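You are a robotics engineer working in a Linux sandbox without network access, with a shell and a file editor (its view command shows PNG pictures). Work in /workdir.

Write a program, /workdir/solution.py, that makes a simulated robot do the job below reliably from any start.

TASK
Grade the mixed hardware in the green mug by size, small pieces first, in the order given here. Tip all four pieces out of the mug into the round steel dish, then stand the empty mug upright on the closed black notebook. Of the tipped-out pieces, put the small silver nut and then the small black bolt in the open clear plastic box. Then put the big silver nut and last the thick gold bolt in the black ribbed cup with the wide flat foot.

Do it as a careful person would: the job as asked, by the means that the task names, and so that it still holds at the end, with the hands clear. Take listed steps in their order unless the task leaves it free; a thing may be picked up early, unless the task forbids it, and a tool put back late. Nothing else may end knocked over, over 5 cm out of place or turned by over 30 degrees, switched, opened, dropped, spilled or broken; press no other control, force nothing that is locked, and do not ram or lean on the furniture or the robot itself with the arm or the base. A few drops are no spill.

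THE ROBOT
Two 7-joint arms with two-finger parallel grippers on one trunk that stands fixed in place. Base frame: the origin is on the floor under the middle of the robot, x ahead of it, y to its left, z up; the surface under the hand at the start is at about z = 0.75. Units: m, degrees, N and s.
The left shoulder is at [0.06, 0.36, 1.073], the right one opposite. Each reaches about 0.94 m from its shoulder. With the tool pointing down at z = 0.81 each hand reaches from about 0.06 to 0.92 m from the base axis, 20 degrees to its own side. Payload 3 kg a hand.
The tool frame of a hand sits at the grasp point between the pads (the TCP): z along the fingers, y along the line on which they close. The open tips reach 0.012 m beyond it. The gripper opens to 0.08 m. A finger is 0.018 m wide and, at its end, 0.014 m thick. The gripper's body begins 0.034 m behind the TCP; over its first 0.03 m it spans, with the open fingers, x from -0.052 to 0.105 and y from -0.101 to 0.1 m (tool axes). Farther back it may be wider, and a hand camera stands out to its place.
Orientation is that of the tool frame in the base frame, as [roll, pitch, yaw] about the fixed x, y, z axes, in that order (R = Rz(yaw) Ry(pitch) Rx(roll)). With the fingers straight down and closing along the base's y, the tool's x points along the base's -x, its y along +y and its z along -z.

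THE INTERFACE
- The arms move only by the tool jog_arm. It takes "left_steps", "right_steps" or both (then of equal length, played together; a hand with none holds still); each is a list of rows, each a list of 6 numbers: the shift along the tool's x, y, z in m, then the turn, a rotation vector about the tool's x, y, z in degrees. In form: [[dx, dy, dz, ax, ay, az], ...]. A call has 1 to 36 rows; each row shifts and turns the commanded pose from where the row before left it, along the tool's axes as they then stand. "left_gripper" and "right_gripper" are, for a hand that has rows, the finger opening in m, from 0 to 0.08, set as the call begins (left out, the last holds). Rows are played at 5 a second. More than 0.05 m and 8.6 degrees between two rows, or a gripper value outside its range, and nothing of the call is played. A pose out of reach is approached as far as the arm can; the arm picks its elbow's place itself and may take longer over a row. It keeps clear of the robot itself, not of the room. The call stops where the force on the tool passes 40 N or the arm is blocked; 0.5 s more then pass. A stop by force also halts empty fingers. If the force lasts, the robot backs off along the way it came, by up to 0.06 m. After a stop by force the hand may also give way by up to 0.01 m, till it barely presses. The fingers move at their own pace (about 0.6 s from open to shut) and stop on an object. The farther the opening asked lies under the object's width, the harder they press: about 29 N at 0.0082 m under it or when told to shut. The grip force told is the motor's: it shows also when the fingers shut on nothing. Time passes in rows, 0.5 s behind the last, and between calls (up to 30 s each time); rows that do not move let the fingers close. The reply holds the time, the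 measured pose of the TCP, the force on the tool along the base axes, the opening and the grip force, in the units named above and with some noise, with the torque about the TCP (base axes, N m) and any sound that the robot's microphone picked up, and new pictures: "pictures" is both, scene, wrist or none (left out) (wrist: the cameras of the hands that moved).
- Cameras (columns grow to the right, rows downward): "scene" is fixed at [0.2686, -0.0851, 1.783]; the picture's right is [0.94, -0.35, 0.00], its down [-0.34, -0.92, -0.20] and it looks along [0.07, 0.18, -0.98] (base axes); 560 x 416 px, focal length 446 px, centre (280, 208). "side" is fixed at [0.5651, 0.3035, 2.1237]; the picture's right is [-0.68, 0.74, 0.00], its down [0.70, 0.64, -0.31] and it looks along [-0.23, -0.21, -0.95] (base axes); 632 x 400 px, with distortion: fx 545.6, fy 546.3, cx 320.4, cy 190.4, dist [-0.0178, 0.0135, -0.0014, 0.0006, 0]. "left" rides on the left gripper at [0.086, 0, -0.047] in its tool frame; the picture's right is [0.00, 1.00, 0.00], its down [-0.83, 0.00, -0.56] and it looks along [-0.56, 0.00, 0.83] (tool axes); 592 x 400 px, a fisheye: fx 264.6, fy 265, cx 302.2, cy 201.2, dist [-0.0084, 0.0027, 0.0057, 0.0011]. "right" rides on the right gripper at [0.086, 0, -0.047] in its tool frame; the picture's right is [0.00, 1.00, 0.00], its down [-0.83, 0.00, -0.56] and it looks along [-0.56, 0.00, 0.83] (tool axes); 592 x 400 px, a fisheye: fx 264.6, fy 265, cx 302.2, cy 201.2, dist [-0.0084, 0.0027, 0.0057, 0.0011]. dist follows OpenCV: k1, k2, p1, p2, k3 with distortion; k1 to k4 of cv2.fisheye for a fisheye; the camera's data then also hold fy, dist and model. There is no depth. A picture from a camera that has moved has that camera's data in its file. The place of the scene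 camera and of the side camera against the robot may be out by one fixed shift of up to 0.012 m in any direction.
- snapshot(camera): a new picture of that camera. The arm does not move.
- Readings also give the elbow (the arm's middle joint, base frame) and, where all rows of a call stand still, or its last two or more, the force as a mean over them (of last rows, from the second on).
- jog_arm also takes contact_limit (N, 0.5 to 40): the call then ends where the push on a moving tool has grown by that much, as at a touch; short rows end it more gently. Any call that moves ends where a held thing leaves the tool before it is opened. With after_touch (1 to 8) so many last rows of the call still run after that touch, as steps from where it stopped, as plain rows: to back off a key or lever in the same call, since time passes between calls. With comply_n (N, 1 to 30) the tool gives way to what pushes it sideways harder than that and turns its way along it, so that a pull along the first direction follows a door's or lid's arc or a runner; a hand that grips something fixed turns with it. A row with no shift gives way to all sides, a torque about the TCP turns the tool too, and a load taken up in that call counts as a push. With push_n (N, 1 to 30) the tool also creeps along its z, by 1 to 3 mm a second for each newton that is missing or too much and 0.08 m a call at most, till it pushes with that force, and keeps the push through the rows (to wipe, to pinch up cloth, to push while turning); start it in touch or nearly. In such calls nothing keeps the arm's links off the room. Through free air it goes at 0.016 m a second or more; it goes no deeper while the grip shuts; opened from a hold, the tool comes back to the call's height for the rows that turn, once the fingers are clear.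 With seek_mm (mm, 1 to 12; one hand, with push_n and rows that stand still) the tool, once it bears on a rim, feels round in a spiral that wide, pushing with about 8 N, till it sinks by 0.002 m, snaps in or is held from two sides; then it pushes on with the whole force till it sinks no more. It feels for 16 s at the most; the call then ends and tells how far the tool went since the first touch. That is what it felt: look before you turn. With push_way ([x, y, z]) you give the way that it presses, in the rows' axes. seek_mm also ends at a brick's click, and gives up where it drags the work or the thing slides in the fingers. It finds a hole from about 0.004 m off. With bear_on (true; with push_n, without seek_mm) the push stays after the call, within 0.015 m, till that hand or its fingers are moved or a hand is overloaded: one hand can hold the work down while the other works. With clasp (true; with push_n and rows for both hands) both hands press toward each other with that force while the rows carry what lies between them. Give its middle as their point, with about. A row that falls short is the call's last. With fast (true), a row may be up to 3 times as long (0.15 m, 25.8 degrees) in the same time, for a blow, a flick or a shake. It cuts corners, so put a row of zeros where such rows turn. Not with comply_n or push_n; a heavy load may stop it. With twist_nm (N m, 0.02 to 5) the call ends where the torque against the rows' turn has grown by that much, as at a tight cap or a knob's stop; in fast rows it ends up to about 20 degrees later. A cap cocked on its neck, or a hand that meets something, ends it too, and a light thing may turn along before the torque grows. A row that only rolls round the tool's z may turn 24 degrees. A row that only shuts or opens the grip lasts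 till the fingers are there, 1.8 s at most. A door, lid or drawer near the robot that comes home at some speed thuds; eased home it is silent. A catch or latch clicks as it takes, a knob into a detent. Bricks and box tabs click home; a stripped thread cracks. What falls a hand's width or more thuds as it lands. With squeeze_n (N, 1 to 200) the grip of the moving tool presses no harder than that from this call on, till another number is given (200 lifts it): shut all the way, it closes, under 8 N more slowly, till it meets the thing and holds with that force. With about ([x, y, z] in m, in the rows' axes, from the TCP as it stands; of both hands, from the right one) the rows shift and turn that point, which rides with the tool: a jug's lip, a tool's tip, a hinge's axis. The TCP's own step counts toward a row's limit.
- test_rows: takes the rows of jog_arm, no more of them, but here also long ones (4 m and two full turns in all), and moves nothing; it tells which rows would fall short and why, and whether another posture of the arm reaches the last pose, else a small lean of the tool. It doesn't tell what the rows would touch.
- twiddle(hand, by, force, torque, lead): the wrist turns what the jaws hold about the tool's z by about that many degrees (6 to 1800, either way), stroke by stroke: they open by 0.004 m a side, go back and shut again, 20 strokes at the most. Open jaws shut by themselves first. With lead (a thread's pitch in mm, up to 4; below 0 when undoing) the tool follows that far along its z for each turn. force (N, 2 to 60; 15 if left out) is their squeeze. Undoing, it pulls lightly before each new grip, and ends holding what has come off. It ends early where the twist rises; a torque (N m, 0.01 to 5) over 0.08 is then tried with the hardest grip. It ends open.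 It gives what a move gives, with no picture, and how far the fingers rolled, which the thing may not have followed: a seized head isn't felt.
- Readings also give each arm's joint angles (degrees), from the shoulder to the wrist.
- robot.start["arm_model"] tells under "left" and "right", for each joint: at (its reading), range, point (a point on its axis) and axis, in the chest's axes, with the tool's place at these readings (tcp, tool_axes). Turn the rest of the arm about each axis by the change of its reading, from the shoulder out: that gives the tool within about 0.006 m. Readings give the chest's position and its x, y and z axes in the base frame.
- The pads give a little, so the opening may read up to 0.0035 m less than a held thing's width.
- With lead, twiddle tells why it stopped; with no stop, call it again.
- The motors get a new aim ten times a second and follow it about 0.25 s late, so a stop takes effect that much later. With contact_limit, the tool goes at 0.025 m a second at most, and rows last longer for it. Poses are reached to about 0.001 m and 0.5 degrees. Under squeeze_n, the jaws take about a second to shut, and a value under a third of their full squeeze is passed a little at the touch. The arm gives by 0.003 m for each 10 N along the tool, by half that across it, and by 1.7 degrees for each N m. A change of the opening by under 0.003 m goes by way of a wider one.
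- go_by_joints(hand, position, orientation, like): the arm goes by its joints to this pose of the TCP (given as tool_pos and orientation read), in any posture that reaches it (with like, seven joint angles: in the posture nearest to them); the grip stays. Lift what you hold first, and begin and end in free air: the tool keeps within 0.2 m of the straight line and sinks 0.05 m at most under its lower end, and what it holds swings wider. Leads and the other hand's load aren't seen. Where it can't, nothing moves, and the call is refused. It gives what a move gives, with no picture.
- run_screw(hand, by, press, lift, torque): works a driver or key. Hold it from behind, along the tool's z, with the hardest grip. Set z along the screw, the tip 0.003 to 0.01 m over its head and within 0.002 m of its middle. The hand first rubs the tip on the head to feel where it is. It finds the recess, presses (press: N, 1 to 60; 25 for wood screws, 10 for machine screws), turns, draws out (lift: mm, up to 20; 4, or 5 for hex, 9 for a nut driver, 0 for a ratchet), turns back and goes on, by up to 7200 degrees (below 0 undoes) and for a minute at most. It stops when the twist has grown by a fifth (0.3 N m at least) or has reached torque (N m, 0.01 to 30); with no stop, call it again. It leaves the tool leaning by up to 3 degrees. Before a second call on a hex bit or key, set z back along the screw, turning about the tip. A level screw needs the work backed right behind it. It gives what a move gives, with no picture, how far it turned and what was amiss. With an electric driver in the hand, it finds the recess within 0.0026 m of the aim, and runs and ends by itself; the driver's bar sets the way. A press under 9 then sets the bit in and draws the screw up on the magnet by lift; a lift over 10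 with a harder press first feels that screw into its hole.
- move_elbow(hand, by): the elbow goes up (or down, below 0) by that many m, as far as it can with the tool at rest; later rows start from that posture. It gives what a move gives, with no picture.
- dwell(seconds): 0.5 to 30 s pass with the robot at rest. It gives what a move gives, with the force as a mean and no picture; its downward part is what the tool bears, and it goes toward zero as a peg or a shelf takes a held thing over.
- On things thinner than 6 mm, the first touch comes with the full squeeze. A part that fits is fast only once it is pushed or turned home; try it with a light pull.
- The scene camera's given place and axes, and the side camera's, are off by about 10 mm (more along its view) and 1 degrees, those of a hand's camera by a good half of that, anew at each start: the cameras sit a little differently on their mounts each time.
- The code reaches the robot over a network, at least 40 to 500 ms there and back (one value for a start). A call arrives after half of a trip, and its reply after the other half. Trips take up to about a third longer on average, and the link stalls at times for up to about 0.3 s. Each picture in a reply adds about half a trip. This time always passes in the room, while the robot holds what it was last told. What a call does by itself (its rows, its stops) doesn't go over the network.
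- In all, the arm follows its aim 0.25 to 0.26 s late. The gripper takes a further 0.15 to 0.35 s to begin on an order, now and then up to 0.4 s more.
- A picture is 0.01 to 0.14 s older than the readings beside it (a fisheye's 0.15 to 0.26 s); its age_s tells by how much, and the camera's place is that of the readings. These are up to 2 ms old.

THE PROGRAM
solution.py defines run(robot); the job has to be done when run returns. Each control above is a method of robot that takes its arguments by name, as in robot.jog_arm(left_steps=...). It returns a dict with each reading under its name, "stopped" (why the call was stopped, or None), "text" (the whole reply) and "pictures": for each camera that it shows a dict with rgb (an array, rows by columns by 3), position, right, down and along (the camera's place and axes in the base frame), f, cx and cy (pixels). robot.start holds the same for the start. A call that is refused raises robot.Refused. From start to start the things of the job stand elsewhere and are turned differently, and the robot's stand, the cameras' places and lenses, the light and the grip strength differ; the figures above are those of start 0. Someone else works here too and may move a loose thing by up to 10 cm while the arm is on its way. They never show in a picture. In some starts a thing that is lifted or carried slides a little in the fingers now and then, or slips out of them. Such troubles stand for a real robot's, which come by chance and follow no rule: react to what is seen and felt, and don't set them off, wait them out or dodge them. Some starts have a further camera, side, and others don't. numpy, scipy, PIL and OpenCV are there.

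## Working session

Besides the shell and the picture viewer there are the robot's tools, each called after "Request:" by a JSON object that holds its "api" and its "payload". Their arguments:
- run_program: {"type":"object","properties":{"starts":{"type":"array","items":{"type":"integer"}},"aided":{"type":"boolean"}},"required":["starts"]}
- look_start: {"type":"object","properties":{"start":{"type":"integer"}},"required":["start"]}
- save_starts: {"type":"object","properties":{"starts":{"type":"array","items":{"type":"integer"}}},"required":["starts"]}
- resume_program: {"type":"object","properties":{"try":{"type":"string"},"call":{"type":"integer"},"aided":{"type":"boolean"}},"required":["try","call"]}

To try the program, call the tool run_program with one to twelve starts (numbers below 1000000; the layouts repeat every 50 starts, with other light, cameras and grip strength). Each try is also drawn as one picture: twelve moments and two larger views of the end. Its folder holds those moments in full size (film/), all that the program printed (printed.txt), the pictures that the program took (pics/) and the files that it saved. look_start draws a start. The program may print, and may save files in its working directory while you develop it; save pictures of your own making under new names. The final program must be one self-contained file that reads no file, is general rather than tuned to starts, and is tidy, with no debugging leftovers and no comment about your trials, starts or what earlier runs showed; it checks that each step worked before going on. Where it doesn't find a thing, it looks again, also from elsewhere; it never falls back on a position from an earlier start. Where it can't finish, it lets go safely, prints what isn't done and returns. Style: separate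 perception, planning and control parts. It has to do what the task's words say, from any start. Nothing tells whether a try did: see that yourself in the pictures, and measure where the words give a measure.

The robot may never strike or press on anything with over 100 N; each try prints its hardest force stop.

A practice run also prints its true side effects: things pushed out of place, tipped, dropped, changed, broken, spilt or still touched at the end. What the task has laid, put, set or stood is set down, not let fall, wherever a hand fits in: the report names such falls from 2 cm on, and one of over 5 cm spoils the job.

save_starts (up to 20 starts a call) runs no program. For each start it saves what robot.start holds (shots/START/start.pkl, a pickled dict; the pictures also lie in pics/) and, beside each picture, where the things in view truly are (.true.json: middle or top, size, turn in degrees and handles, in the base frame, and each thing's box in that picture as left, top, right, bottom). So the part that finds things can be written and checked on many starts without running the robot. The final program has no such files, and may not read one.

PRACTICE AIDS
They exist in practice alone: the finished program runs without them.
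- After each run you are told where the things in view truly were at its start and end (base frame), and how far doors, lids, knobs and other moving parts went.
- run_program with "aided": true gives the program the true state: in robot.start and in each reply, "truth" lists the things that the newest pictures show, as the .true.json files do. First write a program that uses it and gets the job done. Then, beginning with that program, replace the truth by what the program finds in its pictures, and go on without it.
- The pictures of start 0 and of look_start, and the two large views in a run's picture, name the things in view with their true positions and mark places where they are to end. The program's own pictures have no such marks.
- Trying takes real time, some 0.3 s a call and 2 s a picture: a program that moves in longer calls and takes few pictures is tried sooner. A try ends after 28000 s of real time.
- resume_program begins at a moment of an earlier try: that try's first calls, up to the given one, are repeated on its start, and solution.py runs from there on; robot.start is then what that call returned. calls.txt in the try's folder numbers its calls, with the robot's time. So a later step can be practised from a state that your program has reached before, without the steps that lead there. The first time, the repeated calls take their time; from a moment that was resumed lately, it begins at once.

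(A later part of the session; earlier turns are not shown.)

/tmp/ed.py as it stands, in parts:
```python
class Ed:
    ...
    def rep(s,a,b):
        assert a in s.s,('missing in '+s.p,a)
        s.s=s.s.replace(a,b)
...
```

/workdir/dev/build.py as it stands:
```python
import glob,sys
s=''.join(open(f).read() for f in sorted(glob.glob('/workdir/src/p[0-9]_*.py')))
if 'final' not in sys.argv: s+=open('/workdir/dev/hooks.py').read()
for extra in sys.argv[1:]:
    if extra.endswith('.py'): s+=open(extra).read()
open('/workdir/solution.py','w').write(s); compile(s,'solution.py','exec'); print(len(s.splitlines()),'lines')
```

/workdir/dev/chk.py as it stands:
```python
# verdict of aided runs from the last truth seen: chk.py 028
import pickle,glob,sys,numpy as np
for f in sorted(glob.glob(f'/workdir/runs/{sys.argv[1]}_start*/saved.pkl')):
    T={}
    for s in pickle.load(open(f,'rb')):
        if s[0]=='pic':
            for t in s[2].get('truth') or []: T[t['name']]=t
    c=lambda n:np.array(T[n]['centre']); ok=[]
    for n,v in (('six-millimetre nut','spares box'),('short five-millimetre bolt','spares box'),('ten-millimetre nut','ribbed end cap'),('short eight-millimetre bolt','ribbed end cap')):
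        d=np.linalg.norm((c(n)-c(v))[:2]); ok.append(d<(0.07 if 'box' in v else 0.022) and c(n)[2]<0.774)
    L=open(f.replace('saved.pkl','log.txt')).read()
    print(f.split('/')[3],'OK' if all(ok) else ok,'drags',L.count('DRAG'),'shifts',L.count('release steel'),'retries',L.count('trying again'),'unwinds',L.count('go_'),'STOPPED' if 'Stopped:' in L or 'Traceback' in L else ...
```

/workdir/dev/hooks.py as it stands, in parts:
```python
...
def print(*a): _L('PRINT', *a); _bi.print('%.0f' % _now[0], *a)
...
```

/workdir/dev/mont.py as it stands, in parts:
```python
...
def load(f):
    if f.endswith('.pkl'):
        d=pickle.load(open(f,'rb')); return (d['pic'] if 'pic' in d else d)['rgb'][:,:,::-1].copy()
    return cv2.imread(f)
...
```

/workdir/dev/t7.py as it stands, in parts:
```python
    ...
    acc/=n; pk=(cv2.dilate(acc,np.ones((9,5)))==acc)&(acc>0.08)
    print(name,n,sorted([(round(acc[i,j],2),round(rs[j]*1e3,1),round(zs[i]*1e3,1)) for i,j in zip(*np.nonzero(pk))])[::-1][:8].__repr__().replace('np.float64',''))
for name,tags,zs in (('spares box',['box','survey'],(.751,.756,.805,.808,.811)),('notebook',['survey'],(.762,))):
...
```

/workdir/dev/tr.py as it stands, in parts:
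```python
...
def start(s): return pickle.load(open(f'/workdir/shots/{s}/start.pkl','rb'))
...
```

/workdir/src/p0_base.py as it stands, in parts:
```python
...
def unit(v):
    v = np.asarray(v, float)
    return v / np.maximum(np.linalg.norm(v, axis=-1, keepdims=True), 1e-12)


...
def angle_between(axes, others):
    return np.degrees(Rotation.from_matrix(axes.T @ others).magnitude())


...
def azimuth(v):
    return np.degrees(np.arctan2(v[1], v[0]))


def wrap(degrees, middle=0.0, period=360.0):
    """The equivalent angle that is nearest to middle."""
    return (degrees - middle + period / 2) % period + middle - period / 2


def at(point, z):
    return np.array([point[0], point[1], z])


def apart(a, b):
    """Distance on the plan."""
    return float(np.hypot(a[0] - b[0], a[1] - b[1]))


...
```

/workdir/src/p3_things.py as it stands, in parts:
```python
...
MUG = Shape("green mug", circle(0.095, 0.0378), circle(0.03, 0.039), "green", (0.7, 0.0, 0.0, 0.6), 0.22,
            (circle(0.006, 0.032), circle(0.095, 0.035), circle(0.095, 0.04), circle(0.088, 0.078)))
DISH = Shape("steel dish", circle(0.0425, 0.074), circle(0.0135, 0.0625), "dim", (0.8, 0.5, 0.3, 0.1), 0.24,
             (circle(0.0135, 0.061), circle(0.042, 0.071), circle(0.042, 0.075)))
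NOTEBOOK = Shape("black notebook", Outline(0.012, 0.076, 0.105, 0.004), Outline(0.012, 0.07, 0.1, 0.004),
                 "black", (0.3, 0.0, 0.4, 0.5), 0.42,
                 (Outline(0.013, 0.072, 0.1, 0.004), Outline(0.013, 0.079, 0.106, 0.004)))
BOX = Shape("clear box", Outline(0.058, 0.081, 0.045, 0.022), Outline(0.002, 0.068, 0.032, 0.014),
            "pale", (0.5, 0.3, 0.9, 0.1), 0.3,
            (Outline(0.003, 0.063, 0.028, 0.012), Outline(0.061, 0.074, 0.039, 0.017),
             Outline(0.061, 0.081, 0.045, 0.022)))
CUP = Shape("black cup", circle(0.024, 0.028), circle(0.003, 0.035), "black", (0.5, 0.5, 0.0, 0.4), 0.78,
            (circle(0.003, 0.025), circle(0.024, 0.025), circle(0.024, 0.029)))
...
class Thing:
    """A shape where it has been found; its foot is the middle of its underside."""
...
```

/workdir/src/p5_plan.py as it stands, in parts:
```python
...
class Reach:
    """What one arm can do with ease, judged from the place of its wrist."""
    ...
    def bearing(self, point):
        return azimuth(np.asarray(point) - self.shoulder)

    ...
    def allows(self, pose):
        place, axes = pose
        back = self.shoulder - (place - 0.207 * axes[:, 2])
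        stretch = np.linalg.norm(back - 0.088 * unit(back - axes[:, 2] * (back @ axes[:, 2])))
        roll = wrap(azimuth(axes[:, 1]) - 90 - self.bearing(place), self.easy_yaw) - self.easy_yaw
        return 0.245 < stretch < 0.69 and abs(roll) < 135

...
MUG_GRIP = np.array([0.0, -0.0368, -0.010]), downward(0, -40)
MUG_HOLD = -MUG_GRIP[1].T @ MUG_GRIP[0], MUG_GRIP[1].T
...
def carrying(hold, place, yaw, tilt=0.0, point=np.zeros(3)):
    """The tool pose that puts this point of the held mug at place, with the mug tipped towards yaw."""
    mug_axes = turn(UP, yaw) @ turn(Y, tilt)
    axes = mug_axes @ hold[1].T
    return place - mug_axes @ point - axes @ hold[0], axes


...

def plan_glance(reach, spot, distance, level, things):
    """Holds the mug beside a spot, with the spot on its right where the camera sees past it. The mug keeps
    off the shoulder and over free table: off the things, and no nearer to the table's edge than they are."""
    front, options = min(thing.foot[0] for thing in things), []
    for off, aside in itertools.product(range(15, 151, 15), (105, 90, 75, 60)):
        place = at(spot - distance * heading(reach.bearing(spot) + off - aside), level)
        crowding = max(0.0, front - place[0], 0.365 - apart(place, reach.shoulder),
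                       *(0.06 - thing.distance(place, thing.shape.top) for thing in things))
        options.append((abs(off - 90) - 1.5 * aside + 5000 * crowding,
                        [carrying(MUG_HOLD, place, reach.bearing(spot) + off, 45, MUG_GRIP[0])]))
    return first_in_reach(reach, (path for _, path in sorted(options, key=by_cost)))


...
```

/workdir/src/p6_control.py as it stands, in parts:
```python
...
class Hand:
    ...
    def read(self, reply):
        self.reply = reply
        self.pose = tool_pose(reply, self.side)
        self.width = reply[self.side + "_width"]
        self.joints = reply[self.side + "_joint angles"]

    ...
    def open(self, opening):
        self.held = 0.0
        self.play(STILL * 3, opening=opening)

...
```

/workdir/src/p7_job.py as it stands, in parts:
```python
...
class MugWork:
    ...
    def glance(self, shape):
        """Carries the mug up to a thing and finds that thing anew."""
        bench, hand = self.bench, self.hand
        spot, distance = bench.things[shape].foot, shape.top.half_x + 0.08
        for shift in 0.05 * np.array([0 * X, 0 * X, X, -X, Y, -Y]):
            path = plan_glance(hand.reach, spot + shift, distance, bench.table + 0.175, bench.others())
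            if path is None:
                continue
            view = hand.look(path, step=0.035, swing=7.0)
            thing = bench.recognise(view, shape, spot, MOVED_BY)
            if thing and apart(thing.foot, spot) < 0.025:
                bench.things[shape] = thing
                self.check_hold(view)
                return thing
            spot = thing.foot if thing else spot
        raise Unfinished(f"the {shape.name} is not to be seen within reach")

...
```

```bash
cd /workdir; cat dev/tr.py | head -30; cat > dev/t61.py <<'E'
import sys,glob,re; sys.path.insert(0,'dev')
exec(''.join(open(f).read() for f in sorted(glob.glob('/workdir/src/p[0-9]_*.py'))))
import pickle
N={MUG:'mug',DISH:'steel parts dish',NOTEBOOK:'notebook',BOX:'spares box',CUP:'ribbed end cap'}
import json
reach=Reach([0.06,-0.36,1.073]); bad=0; out=[]
def layouts():
    for s in range(40):
        T={}
        for f in glob.glob(f'shots/{s}/**/*.true.json',recursive=True):
            d=json.load(open(f)); d=d if isinstance(d,list) else d.get('things',d)
            for t in d: T[t['name']]=t
        yield s,T
    for f in sorted(glob.glob('runs/043_start9?/saved.pkl')):
        T={}
        for x in pickle.load(open(f,'rb'))[:8]:
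            if x[0]=='pic':
                for t in x[2].get('truth') or []: T.setdefault(t['name'],t)
        yield int(f[14:16])-50,T
for s,T in layouts():
    th={k:Thing(k,at(T[n]['centre'],0.75),T[n].get('yaw',0),1) for k,n in N.items() if n in T}
    others=[t for k,t in th.items() if k is not MUG]
    p=plan_glance(reach,th[DISH].foot,DISH.top.half_x+0.08,0.925,others)
    place,axes=p[-1]
    yaw=azimuth(axes[:,1])-90
    up=carrying(MUG_HOLD,place,yaw,0,MUG_GRIP[0])
    back=reach.shoulder-(up[0]-0.207*up[1][:,2]); st=np.linalg.norm(back-0.088*unit(back-up[1][:,2]*(back@up[1][:,2])))
    out.append((s,reach.allows(up),round(st,2),round(wrap(yaw)),round(apart(place,th[MUG].foot),2)))
print(out)
E
python3 dev/t61.py | sed 's/np.float64//g; s/np.True_/T/g; s/np.False_/F/g; s/[()]//g'
```

```text
import json,glob,pickle,sys
import numpy as np
def truth(s):
    T={}
    for f in glob.glob(f'/workdir/shots/{s}/pics/*.true.json'):
        for t in json.load(open(f))['things']:
            T.setdefault(t['name'],t)
    return T
def start(s): return pickle.load(open(f'/workdir/shots/{s}/start.pkl','rb'))
if __name__=='__main__':
  for s in range(int(sys.argv[1]),int(sys.argv[2])):
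    T=truth(s); d=start(s)
    print('---',s,list(d['pictures']),d['left_tool_pos'],d['right_tool_pos'],d['chest position'])
    for n in ['mug','steel parts dish','notebook','spares box','ribbed end cap']:
        t=T.get(n)
        if t: print('  ',n,t['centre'],t['size'],t['yaw'],t.get('handles',''),t['foot_top_z'])
        else: print('  ',n,'MISSING')
    print('  ',[n for n in T if n not in ['mug','steel parts dish','notebook','spares box','ribbed end cap']])
[0, T, 0.47, -159, 0.07, 1, T, 0.46, -159, 0.1, 2, T, 0.46, -149, 0.12, 3, T, 0.47, -174, 0.21, 4, T, 0.52, -169, 0.19, 5, T, 0.35, 154, 0.18, 6, T, 0.43, 174, 0.2, 7, T, 0.46, -160, 0.09, 8, T, 0.48, -153, 0.12, 9, T, 0.44, -155, 0.1, 10, T, 0.43, -164, 0.08, 11, T, 0.44, -168, 0.08, 12, T, 0.46, -163, 0.12, 13, T, 0.44, -152, 0.11, 14, T, 0.48, -179, 0.14, 15, T, 0.46, -158, 0.09, 16, T, 0.64, -171, 0.15, 17, T, 0.43, -162, 0.08, 18, T, 0.46, -161, 0.13, 19, T, 0.44, -159, 0.07, 20, T, 0.47, -175, 0.12, 21, T, 0.45, 173, 0.21, 22, T, 0.44, -161, 0.07, 23, T, 0.43, -167, 0.05, 24, T, 0.43, -159, 0.07, 25, T, 0.44, -175, 0.02, 26, T, 0.45, -165, 0.1, 27, T, 0.43, -159, 0.03, 28, T, 0.45, -163, 0.09, 29, T, 0.47, -158, 0.07, 30, T, 0.45, -162, 0.09, 31, T, 0.44, -161, 0.25, 32, T, 0.46, -157, 0.1, 33, T, 0.46, -156, 0.13, 34, T, 0.43, 176, 0.13, 35, T, 0.45, -166, 0.1, 36, T, 0.43, -165, 0.02, 37, T, 0.59, 175, 0.13, 38, T, 0.45, -177, 0.13, 39, T, 0.45, -160, 0.09, 40, T, 0.46, -159, 0.1, 41, T, 0.55, 175, 0.16, 42, T, 0.44, -175, 0.09, 43, T, 0.43, -159, 0.06, 44, T, 0.45, -152, 0.09, 45, T, 0.46, 177, 0.19, 46, T, 0.52, -174, 0.02, 47, T, 0.48, -151, 0.17, 48, T, 0.44, -167, 0.07, 49, T, 0.47, 180, 0.26]
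```

```bash
cd /workdir; python3 - <<'E'
import sys; sys.path.insert(0,'dev')
from ed import Ed
with Ed('src/p5_plan.py') as e:
    e.rep('''def plan_glance(reach, spot, distance, level, things):
    """Holds the mug beside a spot, with the spot on its right where the camera sees past it. The mug keeps
    off the shoulder and over free table: off the things, and no nearer to the table's edge than they are."""
    front, options = min(thing.foot[0] for thing in things), []
''','''def plan_glance(reach, start, spot, distance, level, things):
    """Holds the mug half tipped beside a spot, with the spot on its right where the camera sees past it; an
    upright mug is carried there upright. It keeps off the shoulder and over free table: off the things, and
    no nearer to the table's edge than they are."""
    tilts = (0, 45) if (start[1] @ MUG_HOLD[1])[2, 2] > 0.97 else (45,)
    front, options = min(thing.foot[0] for thing in things), []
''')
    e.rep('''                        [carrying(MUG_HOLD, place, reach.bearing(spot) + off, 45, MUG_GRIP[0])]))''',
'''                        [carrying(MUG_HOLD, place, reach.bearing(spot) + off, tilt, MUG_GRIP[0]) for tilt in tilts]))''')
with Ed('src/p7_job.py') as e:
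    e.rep("plan_glance(hand.reach, spot + shift,","plan_glance(hand.reach, hand.pose, spot + shift,")
E
awk 'length>120' src/*.py; python3 - <<'E'
src=open('/workdir/dev/t61.py').read().split('for s,T in layouts():')[0]
exec(src)
up=carrying(MUG_HOLD,np.array([.4,-.2,.9]),125,0); half=carrying(MUG_HOLD,np.array([.4,-.2,.9]),125,45)
diff=[]
for s,T in layouts():
    th={k:Thing(k,at(T[n]['centre'],0.75),T[n].get('yaw',0),1) for k,n in N.items() if n in T}
    others=[t for k,t in th.items() if k is not MUG]
    for sh in (DISH,NOTEBOOK):
        a,b=[plan_glance(reach,st,th[sh].foot,sh.top.half_x+0.08,0.925,others) for st in (up,half)]
        assert len(b)==1
        if a is None or len(a)!=2 or np.linalg.norm(a[1][0]-b[0][0])>1e-6 or angle_between(a[1][1],b[0][1])>0.1: diff.append((s,sh.name,a and round(azimuth(a[1][1][:,1])-90),round(azimuth(b[0][1][:,1])-90)))
print(diff)
E
python3 dev/build.py
```

```text
[]
1840 lines
```

Request:
{"api": "run_program", "payload": {"starts": [549,530,318,102,555,566,581,597], "aided": true}}

```text
start 549: the program ran to its end; ended at 436 s after 118 calls; force stops 0; side effects: none; picture: runs/045_start549/film.png
truly, at the start (base frame, m): mug middle [0.35, -0.248, 0.797], turned -90.0 degrees; steel parts dish middle [0.366, 0.164, 0.771], turned 153.0 degrees; notebook middle [0.59, -0.146, 0.756], turned -99.0 degrees; spares box middle [0.304, 0.393, 0.78], turned -68.0 degrees; short five-millimetre bolt middle [0.331, -0.239, 0.76], turned -85.0 degrees; ten-millimetre nut middle [0.346, -0.212, 0.761], turned -90.0 degrees; ribbed end cap middle [0.629, 0.02, 0.762], turned 121.0 degrees; short eight-millimetre bolt middle [0.371, -0.234, 0.762], turned -90.0 degrees; yellow bolt middle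 [0.515, -0.29, 0.768], turned -78.0 degrees; yellow nut middle [0.515, -0.29, 0.764], turned -78.0 degrees; big silver bolt middle [0.55, -0.35, 0.771], turned -78.0 degrees; big silver nut middle [0.55, -0.35, 0.765], turned -78.0 degrees; vented controller lid middle [0.559, 0.278, 0.784], turned -61.0 degrees; green circuit board middle [0.63, -0.45, 0.76], turned -82.0 degrees; black controller box middle [0.566, 0.281, 0.766], turned -69.0 degrees; soldering iron middle [0.644, -0.565, 0.793], turned -90.0 degrees
truly, at the end (base frame, m): mug middle [0.58, -0.159, 0.81], turned -132.0 degrees; steel parts dish middle [0.366, 0.164, 0.771], turned 153.0 degrees; notebook middle [0.59, -0.146, 0.756], turned -99.0 degrees; six-millimetre nut middle [0.292, 0.372, 0.756], turned -128.0 degrees; spares box middle [0.304, 0.393, 0.78], turned -68.0 degrees; short five-millimetre bolt middle [0.28, 0.408, 0.757], turned 16.0 degrees; ten-millimetre nut middle [0.629, 0.019, 0.758], turned 44.0 degrees; ribbed end cap middle [0.629, 0.02, 0.762], turned 121.0 degrees; short eight-millimetre bolt middle [0.634, 0.026, 0.766], turned -78.0 degrees; soldering iron middle [0.644, -0.565, 0.793], turned -90.0 degrees; big silver bolt middle [0.55, -0.35, 0.771], turned -78.0 degrees; big silver nut middle [0.55, -0.35, 0.765], turned -78.0 degrees; yellow bolt middle [0.515, -0.29, 0.768], turned -78.0 degrees; yellow nut middle [0.515, -0.29, 0.764], turned -78.0 degrees; green circuit board middle [0.63, -0.45, 0.76], turned -82.0 degrees; soldering iron cord middle [0.581, -0.651, 0.757]
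truly, parts that move: controller power button slides from 0 (shut) to 2 (open) mm: -0 at the start, -0 to -0 on the way, -0 at the end

start 530: the program ran to its end; ended at 425 s after 102 calls; force stops 0; side effects: none; picture: runs/045_start530/film.png
truly, at the start (base frame, m): mug middle [0.4, -0.248, 0.797], turned -90.0 degrees; steel parts dish middle [0.377, -0.006, 0.771], turned -173.0 degrees; notebook middle [0.609, -0.138, 0.756], turned 73.0 degrees; spares box middle [0.35, 0.295, 0.78], turned 175.0 degrees; ten-millimetre nut middle [0.396, -0.212, 0.761], turned -90.0 degrees; ribbed end cap middle [0.764, 0.098, 0.762], turned 29.0 degrees; short eight-millimetre bolt middle [0.421, -0.234, 0.762], turned -90.0 degrees; vented controller lid middle [0.609, 0.278, 0.784], turned -61.0 degrees; yellow bolt middle [0.565, -0.29, 0.768], turned -78.0 degrees; yellow nut middle [0.565, -0.29, 0.764], turned -78.0 degrees; big silver bolt middle [0.6, -0.35, 0.771], turned -78.0 degrees; big silver nut middle [0.6, -0.35, 0.765], turned -78.0 degrees; black controller box middle [0.616, 0.281, 0.766], turned -69.0 degrees
truly, at the end (base frame, m): mug middle [0.598, -0.151, 0.81], turned -135.0 degrees; steel parts dish middle [0.377, -0.006, 0.771], turned -173.0 degrees; notebook middle [0.609, -0.138, 0.756], turned 73.0 degrees; spares box middle [0.35, 0.295, 0.78], turned 175.0 degrees; ten-millimetre nut middle [0.762, 0.097, 0.758], turned -81.0 degrees; ribbed end cap middle [0.764, 0.098, 0.762], turned 29.0 degrees; short eight-millimetre bolt middle [0.761, 0.097, 0.766], turned -20.0 degrees; soldering iron middle [0.694, -0.565, 0.793], turned -90.0 degrees; big silver bolt middle [0.6, -0.35, 0.771],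 turned -78.0 degrees; big silver nut middle [0.6, -0.35, 0.765], turned -78.0 degrees; yellow bolt middle [0.565, -0.29, 0.768], turned -78.0 degrees; yellow nut middle [0.565, -0.29, 0.764], turned -78.0 degrees; vented controller lid middle [0.609, 0.278, 0.784], turned -61.0 degrees; soldering iron cord middle [0.631, -0.651, 0.757]; green circuit board middle [0.68, -0.45, 0.76], turned -82.0 degrees
truly, parts that move: controller power button slides from 0 (shut) to 2 (open) mm: -0 at the start, -0 to -0 on the way, -0 at the end

start 318: the program ran to its end; ended at 520 s after 143 calls; force stops 0; side effects: none; picture: runs/045_start318/film.png
truly, at the start (base frame, m): mug middle [0.35, -0.298, 0.797], turned -90.0 degrees; steel parts dish middle [0.296, -0.084, 0.771], turned 46.0 degrees; notebook middle [0.587, -0.166, 0.756], turned -82.0 degrees; spares box middle [0.3, 0.195, 0.78], turned -94.0 degrees; ten-millimetre nut middle [0.346, -0.262, 0.761], turned -90.0 degrees; ribbed end cap middle [0.77, 0.122, 0.762], turned -89.0 degrees; short eight-millimetre bolt middle [0.371, -0.284, 0.762], turned -90.0 degrees; yellow bolt middle [0.515, -0.34, 0.768], turned -78.0 degrees; yellow nut middle [0.515, -0.34, 0.764], turned -78.0 degrees; big silver bolt middle [0.55, -0.4, 0.771], turned -78.0 degrees; big silver nut middle [0.55, -0.4, 0.765], turned -78.0 degrees; vented controller lid middle [0.559, 0.228, 0.784], turned -61.0 degrees; black controller box middle [0.566, 0.231, 0.766], turned -69.0 degrees; green circuit board middle [0.63, -0.5, 0.76], turned -82.0 degrees; soldering iron middle [0.644, -0.615, 0.793], turned -90.0 degrees; soldering iron rest middle [0.65, -0.615, 0.778], turned -90.0 degrees
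truly, at the end (base frame, m): mug middle [0.574, -0.179, 0.81], turned -137.0 degrees; steel parts dish middle [0.295, -0.084, 0.771], turned 45.0 degrees; notebook middle [0.587, -0.166, 0.756], turned -82.0 degrees; spares box middle [0.3, 0.195, 0.78], turned -94.0 degrees; short five-millimetre bolt middle [0.304, 0.213, 0.757], turned 47.0 degrees; ten-millimetre nut middle [0.77, 0.124, 0.758], turned 3.0 degrees; ribbed end cap middle [0.77, 0.122, 0.762], turned -89.0 degrees; short eight-millimetre bolt middle [0.777, 0.12, 0.767], turned 152.0 degrees; big silver bolt middle [0.55, -0.4, 0.771], turned -78.0 degrees; big silver nut middle [0.55, -0.4, 0.765], turned -78.0 degrees; yellow bolt middle [0.515, -0.34, 0.768], turned -78.0 degrees; yellow nut middle [0.515, -0.34, 0.764], turned -78.0 degrees; soldering iron middle [0.644, -0.615, 0.793], turned -90.0 degrees; green circuit board middle [0.63, -0.5, 0.76], turned -82.0 degrees; black controller box cord middle [0.667, 0.478, 0.764]; long six-millimetre bolt middle [0.645, 0.413, 0.754], turned 110.0 degrees
truly, parts that move: controller power button slides from 0 (shut) to 2 (open) mm: -0 at the start, -0 to -0 on the way, -0 at the end; touch pad slides from 0 (shut) to 1 (open) mm: -0 at the start, -0 to -0 on the way, -0 at the end; ctrl key slides from 0 (shut) to 1 (open) mm: -0 at the start, -0 to -0 on the way, -0 at the end
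71 the mug does not stand empty on the notebook: it has slipped from the fingers; trying again

start 102: the program ran to its end; ended at 369 s after 102 calls; force stops 0; side effects: none; picture: runs/045_start102/film.png
truly, at the start (base frame, m): mug middle [0.35, -0.198, 0.797], turned -90.0 degrees; steel parts dish middle [0.294, 0.067, 0.771], turned -150.0 degrees; notebook middle [0.589, -0.098, 0.756], turned 96.0 degrees; spares box middle [0.305, 0.292, 0.78], turned 23.0 degrees; short five-millimetre bolt middle [0.331, -0.189, 0.76], turned -85.0 degrees; ten-millimetre nut middle [0.346, -0.162, 0.761], turned -90.0 degrees; ribbed end cap middle [0.551, 0.195, 0.762], turned 150.0 degrees; short eight-millimetre bolt middle [0.371, -0.184, 0.762], turned -90.0 degrees; vented controller lid middle [0.559, 0.328, 0.784], turned -61.0 degrees; yellow bolt middle [0.515, -0.24, 0.768], turned -78.0 degrees; yellow nut middle [0.515, -0.24, 0.764], turned -78.0 degrees; big silver bolt middle [0.55, -0.3, 0.771], turned -78.0 degrees; big silver nut middle [0.55, -0.3, 0.765], turned -78.0 degrees; black controller box middle [0.566, 0.331, 0.766], turned -69.0 degrees; green circuit board middle [0.63, -0.4, 0.76], turned -82.0 degrees; soldering iron middle [0.644, -0.515, 0.793], turned -90.0 degrees
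truly, at the end (base frame, m): mug middle [0.58, -0.109, 0.81], turned -127.0 degrees; steel parts dish middle [0.294, 0.067, 0.771], turned -150.0 degrees; notebook middle [0.589, -0.098, 0.756], turned 96.0 degrees; six-millimetre nut middle [0.277, 0.31, 0.756], turned -46.0 degrees; spares box middle [0.305, 0.292, 0.78], turned 23.0 degrees; short five-millimetre bolt middle [0.307, 0.304, 0.757], turned 122.0 degrees; ten-millimetre nut middle [0.552, 0.198, 0.758], turned -18.0 degrees; ribbed end cap middle [0.551, 0.195, 0.762], turned 150.0 degrees; short eight-millimetre bolt middle [0.556, 0.19, 0.766], turned 159.0 degrees; soldering iron middle [0.644, -0.515, 0.793], turned -90.0 degrees; vented controller lid middle [0.559, 0.328, 0.784], turned -61.0 degrees; soldering iron cord middle [0.581, -0.601, 0.757]; black controller box middle [0.566, 0.331, 0.766], turned -69.0 degrees; big silver bolt middle [0.55, -0.3, 0.771], turned -78.0 degrees; big silver nut middle [0.55, -0.3, 0.765], turned -78.0 degrees; green circuit board middle [0.63, -0.4, 0.76], turned -82.0 degrees
truly, parts that move: controller power button slides from 0 (shut) to 2 (open) mm: -0 at the start, -0 to -0 on the way, -0 at the end

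start 555: the program ran to its end; ended at 457 s after 135 calls; force stops 0; side effects: none; picture: runs/045_start555/film.png
truly, at the start (base frame, m): mug middle [0.35, -0.248, 0.797], turned -90.0 degrees; steel parts dish middle [0.408, 0.041, 0.771], turned 99.0 degrees; notebook middle [0.56, -0.16, 0.756], turned -90.0 degrees; spares box middle [0.297, 0.216, 0.78], turned 180.0 degrees; short five-millimetre bolt middle [0.331, -0.239, 0.76], turned -85.0 degrees; ten-millimetre nut middle [0.346, -0.212, 0.761], turned -90.0 degrees; ribbed end cap middle [0.565, 0.117, 0.762], turned 35.0 degrees; short eight-millimetre bolt middle [0.371, -0.234, 0.762], turned -90.0 degrees; big silver bolt middle [0.55, -0.35, 0.771], turned -78.0 degrees; big silver nut middle [0.55, -0.35, 0.765], turned -78.0 degrees; yellow bolt middle [0.515, -0.29, 0.768], turned -78.0 degrees; yellow nut middle [0.515, -0.29, 0.764], turned -78.0 degrees; green circuit board middle [0.63, -0.45, 0.76], turned -82.0 degrees; soldering iron middle [0.644, -0.565, 0.793], turned -90.0 degrees; vented controller lid middle [0.559, 0.278, 0.784], turned -61.0 degrees
truly, at the end (base frame, m): mug middle [0.549, -0.173, 0.81], turned -135.0 degrees; steel parts dish middle [0.408, 0.041, 0.771], turned 99.0 degrees; notebook middle [0.56, -0.16, 0.756], turned -90.0 degrees; six-millimetre nut middle [0.334, 0.214, 0.759], turned 2.0 degrees; spares box middle [0.297, 0.216, 0.78], turned 180.0 degrees; short five-millimetre bolt middle [0.281, 0.24, 0.757], turned 11.0 degrees; ten-millimetre nut middle [0.567, 0.119, 0.762], turned -18.0 degrees; ribbed end cap middle [0.565, 0.117, 0.762], turned 35.0 degrees; short eight-millimetre bolt middle [0.565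, 0.11, 0.759], turned 169.0 degrees; soldering iron middle [0.644, -0.565, 0.793], turned -90.0 degrees; big silver bolt middle [0.55, -0.35, 0.771], turned -78.0 degrees; big silver nut middle [0.55, -0.35, 0.765], turned -78.0 degrees; yellow bolt middle [0.515, -0.29, 0.768], turned -78.0 degrees; yellow nut middle [0.515, -0.29, 0.764], turned -78.0 degrees; green circuit board middle [0.63, -0.45, 0.76], turned -82.0 degrees; soldering iron cord middle [0.581, -0.651, 0.757]
truly, parts that move: controller power button slides from 0 (shut) to 2 (open) mm: -0 at the start, -0 to -0 on the way, -0 at the end

start 566: the program ran to its end; ended at 463 s after 132 calls; force stops 0; side effects: none; picture: runs/045_start566/film.png
truly, at the start (base frame, m): mug middle [0.55, -0.248, 0.797], turned -90.0 degrees; steel parts dish middle [0.557, 0.048, 0.771], turned 86.0 degrees; notebook middle [0.803, -0.13, 0.756], turned -14.0 degrees; spares box middle [0.552, 0.385, 0.78], turned 25.0 degrees; ten-millimetre nut middle [0.546, -0.212, 0.761], turned -90.0 degrees; ribbed end cap middle [0.695, 0.098, 0.762], turned -15.0 degrees; short eight-millimetre bolt middle [0.571, -0.234, 0.762], turned -90.0 degrees; yellow bolt middle [0.715, -0.29, 0.768], turned -78.0 degrees; big silver bolt middle [0.75, -0.35, 0.771], turned -78.0 degrees; big silver nut middle [0.75, -0.35, 0.765], turned -78.0 degrees
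truly, at the end (base frame, m): mug middle [0.786, -0.141, 0.81], turned -151.0 degrees; steel parts dish middle [0.557, 0.048, 0.771], turned 86.0 degrees; notebook middle [0.803, -0.13, 0.756], turned -14.0 degrees; spares box middle [0.552, 0.385, 0.78], turned 25.0 degrees; ten-millimetre nut middle [0.696, 0.106, 0.762], turned 6.0 degrees; ribbed end cap middle [0.694, 0.096, 0.762], turned -17.0 degrees; short eight-millimetre bolt middle [0.696, 0.094, 0.759], turned -169.0 degrees
truly, parts that move: touch pad slides from 0 (shut) to 1 (open) mm: -0 at the start, -0 to -0 on the way, -0 at the end; controller power button slides from 0 (shut) to 2 (open) mm: -0 at the start, -0 to -0 on the way, -0 at the end

start 581: the program ran to its end; ended at 395 s after 103 calls; force stops 0; side effects: none; picture: runs/045_start581/film.png
truly, at the start (base frame, m): mug middle [0.35, -0.298, 0.797], turned -90.0 degrees; steel parts dish middle [0.284, 0.102, 0.771], turned 179.0 degrees; notebook middle [0.59, -0.173, 0.756], turned -102.0 degrees; six-millimetre nut middle [0.348, -0.298, 0.759], turned -90.0 degrees; spares box middle [0.387, 0.327, 0.78], turned 53.0 degrees; short five-millimetre bolt middle [0.331, -0.289, 0.76], turned -85.0 degrees; ten-millimetre nut middle [0.346, -0.262, 0.761], turned -90.0 degrees; ribbed end cap middle [0.662, -0.011, 0.762], turned 40.0 degrees; short eight-millimetre bolt middle [0.371, -0.284, 0.762], turned -90.0 degrees; yellow bolt middle [0.515, -0.34, 0.768], turned -78.0 degrees; big silver bolt middle [0.55, -0.4, 0.771], turned -78.0 degrees; big silver nut middle [0.55, -0.4, 0.765], turned -78.0 degrees
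truly, at the end (base frame, m): mug middle [0.582, -0.186, 0.81], turned -137.0 degrees; steel parts dish middle [0.284, 0.102, 0.771], turned 179.0 degrees; notebook middle [0.59, -0.173, 0.756], turned -102.0 degrees; spares box middle [0.387, 0.327, 0.78], turned 53.0 degrees; ten-millimetre nut middle [0.662, -0.01, 0.758], turned 164.0 degrees; ribbed end cap middle [0.662, -0.011, 0.762], turned 40.0 degrees; short eight-millimetre bolt middle [0.662, -0.008, 0.766], turned -106.0 degrees; big silver bolt middle [0.55, -0.4, 0.771], turned -78.0 degrees; big silver nut middle [0.55, -0.4, 0.765], turned -78.0 degrees; yellow bolt middle [0.515, -0.34, 0.768], turned -78.0 degrees; yellow nut middle [0.515, -0.34, 0.764], turned -78.0 degrees; soldering iron middle [0.644, -0.615, 0.793], turned -90.0 degrees; green circuit board middle [0.63, -0.5, 0.76], turned -82.0 degrees; black controller box cord middle [0.667, 0.478, 0.764]; controller plug middle [0.768, 0.6, 0.88], turned -90.0 degrees; soldering iron cord middle [0.581, -0.701, 0.757]
truly, parts that move: controller power button slides from 0 (shut) to 2 (open) mm: -0 at the start, -0 to -0 on the way, -0 at the end; touch pad slides from 0 (shut) to 1 (open) mm: -0 at the start, -0 to -0 on the way, -0 at the end

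start 597: the program ran to its end; ended at 383 s after 102 calls; force stops 0; side effects: none; picture: runs/045_start597/film.png
truly, at the start (base frame, m): mug middle [0.35, -0.248, 0.797], turned -90.0 degrees; steel parts dish middle [0.324, 0.071, 0.771], turned 119.0 degrees; notebook middle [0.589, -0.142, 0.756], turned 80.0 degrees; six-millimetre nut middle [0.348, -0.248, 0.759], turned -90.0 degrees; spares box middle [0.427, 0.46, 0.78], turned 62.0 degrees; short five-millimetre bolt middle [0.331, -0.239, 0.76], turned -85.0 degrees; ten-millimetre nut middle [0.346, -0.212, 0.761], turned -90.0 degrees; ribbed end cap middle [0.749, 0.024, 0.762], turned -141.0 degrees; short eight-millimetre bolt middle [0.371, -0.234, 0.762], turned -90.0 degrees; vented controller lid middle [0.559, 0.278, 0.784], turned -61.0 degrees; yellow bolt middle [0.515, -0.29, 0.768], turned -78.0 degrees; yellow nut middle [0.515, -0.29, 0.764], turned -78.0 degrees; big silver bolt middle [0.55, -0.35, 0.771], turned -78.0 degrees; big silver nut middle [0.55, -0.35, 0.765], turned -78.0 degrees; black controller box middle [0.566, 0.281, 0.766], turned -69.0 degrees
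truly, at the end (base frame, m): mug middle [0.577, -0.155, 0.81], turned -135.0 degrees; steel parts dish middle [0.324, 0.071, 0.771], turned 119.0 degrees; notebook middle [0.589, -0.142, 0.756], turned 80.0 degrees; spares box middle [0.427, 0.46, 0.78], turned 62.0 degrees; ten-millimetre nut middle [0.749, 0.025, 0.758], turned 14.0 degrees; ribbed end cap middle [0.749, 0.024, 0.762], turned -141.0 degrees; short eight-millimetre bolt middle [0.75, 0.022, 0.766], turned 156.0 degrees; soldering iron middle [0.644, -0.565, 0.793], turned -90.0 degrees; big silver bolt middle [0.55, -0.35, 0.771], turned -78.0 degrees; big silver nut middle [0.55, -0.35, 0.765], turned -78.0 degrees; yellow bolt middle [0.515, -0.29, 0.768], turned -78.0 degrees; yellow nut middle [0.515, -0.29, 0.764], turned -78.0 degrees; green circuit board middle [0.63, -0.45, 0.76], turned -82.0 degrees; vented controller lid middle [0.559, 0.278, 0.784], turned -61.0 degrees; soldering iron cord middle [0.581, -0.651, 0.757]; long six-millimetre bolt middle [0.646, 0.462, 0.754], turned 110.0 degrees
truly, parts that move: touch pad slides from 0 (shut) to 1 (open) mm: -0 at the start, -0 to -0 on the way, -0 at the end; controller power button slides from 0 (shut) to 2 (open) mm: -0 at the start, -0 to -0 on the way, -0 at the end
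```

```bash
cd /workdir; python3 dev/chk.py 045; grep -h "inhand" runs/045_start*/log.txt | awk '{print $5,$7,$9}' | tr '\n' ';'; echo; grep -B4 "slipped" runs/045_start318/log.txt | cut -c1-150; python3 dev/build.py final; cp solution.py /tmp/final_046.py; md5sum solution.py; awk 'length>120' solution.py | wc -l
```

```text
045_start102 OK drags 0 shifts 0 retries 0 unwinds 0 
045_start318 OK drags 0 shifts 2 retries 1 unwinds 0 
045_start530 OK drags 0 shifts 0 retries 0 unwinds 0 
045_start549 OK drags 0 shifts 1 retries 0 unwinds 0 
045_start555 OK drags 0 shifts 2 retries 0 unwinds 1 
045_start566 OK drags 0 shifts 2 retries 0 unwinds 0 
045_start581 OK drags 0 shifts 0 retries 0 unwinds 0 
045_start597 OK drags 0 shifts 0 retries 0 unwinds 0 
2 43 44;14 29 29;2 43 44;2 41 41;2 43 45;8 35 36;2 43 43;12 31 31;2 43 45;0 43 44;2 43 45;18 25 27;0 45 44;6 39 39;2 43 45;0 43 45;
 11  65.1   . r jog 3 {'right_gripper': 0.0} [ 378.9 -259.3  836.4] w6.4 f [-0.2  0.7  1.3] q [  28    8  -24  152   46   55 -159]  
 12  66.8   . r jog 5  [ 377.4 -259.6  896.2] w6.4 f [-0.4  0.5 -2.2] q [  27   -5  -24  154   37   60 -150]  
 13  69.6   . r jog 21  [ 407.1 -198.2  919.5] w0.0 f [0.8 0.4 0.2] q [  34    9  -14  130   12   80 -172] PIC stopped in row 11 (right hand): the hel
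 14  70.7   . r jog 1  [ 407.2 -198.9  919.5] w0.0 f [0.1 0.  0.8] q [  34    9  -14  130   12   80 -172]  
 14  70.7 PRINT the mug does not stand empty on the notebook: it has slipped from the fingers; trying again
1773 lines
517c5485f2e6d5a16cc0e626fd82b3b4  solution.py
0
```

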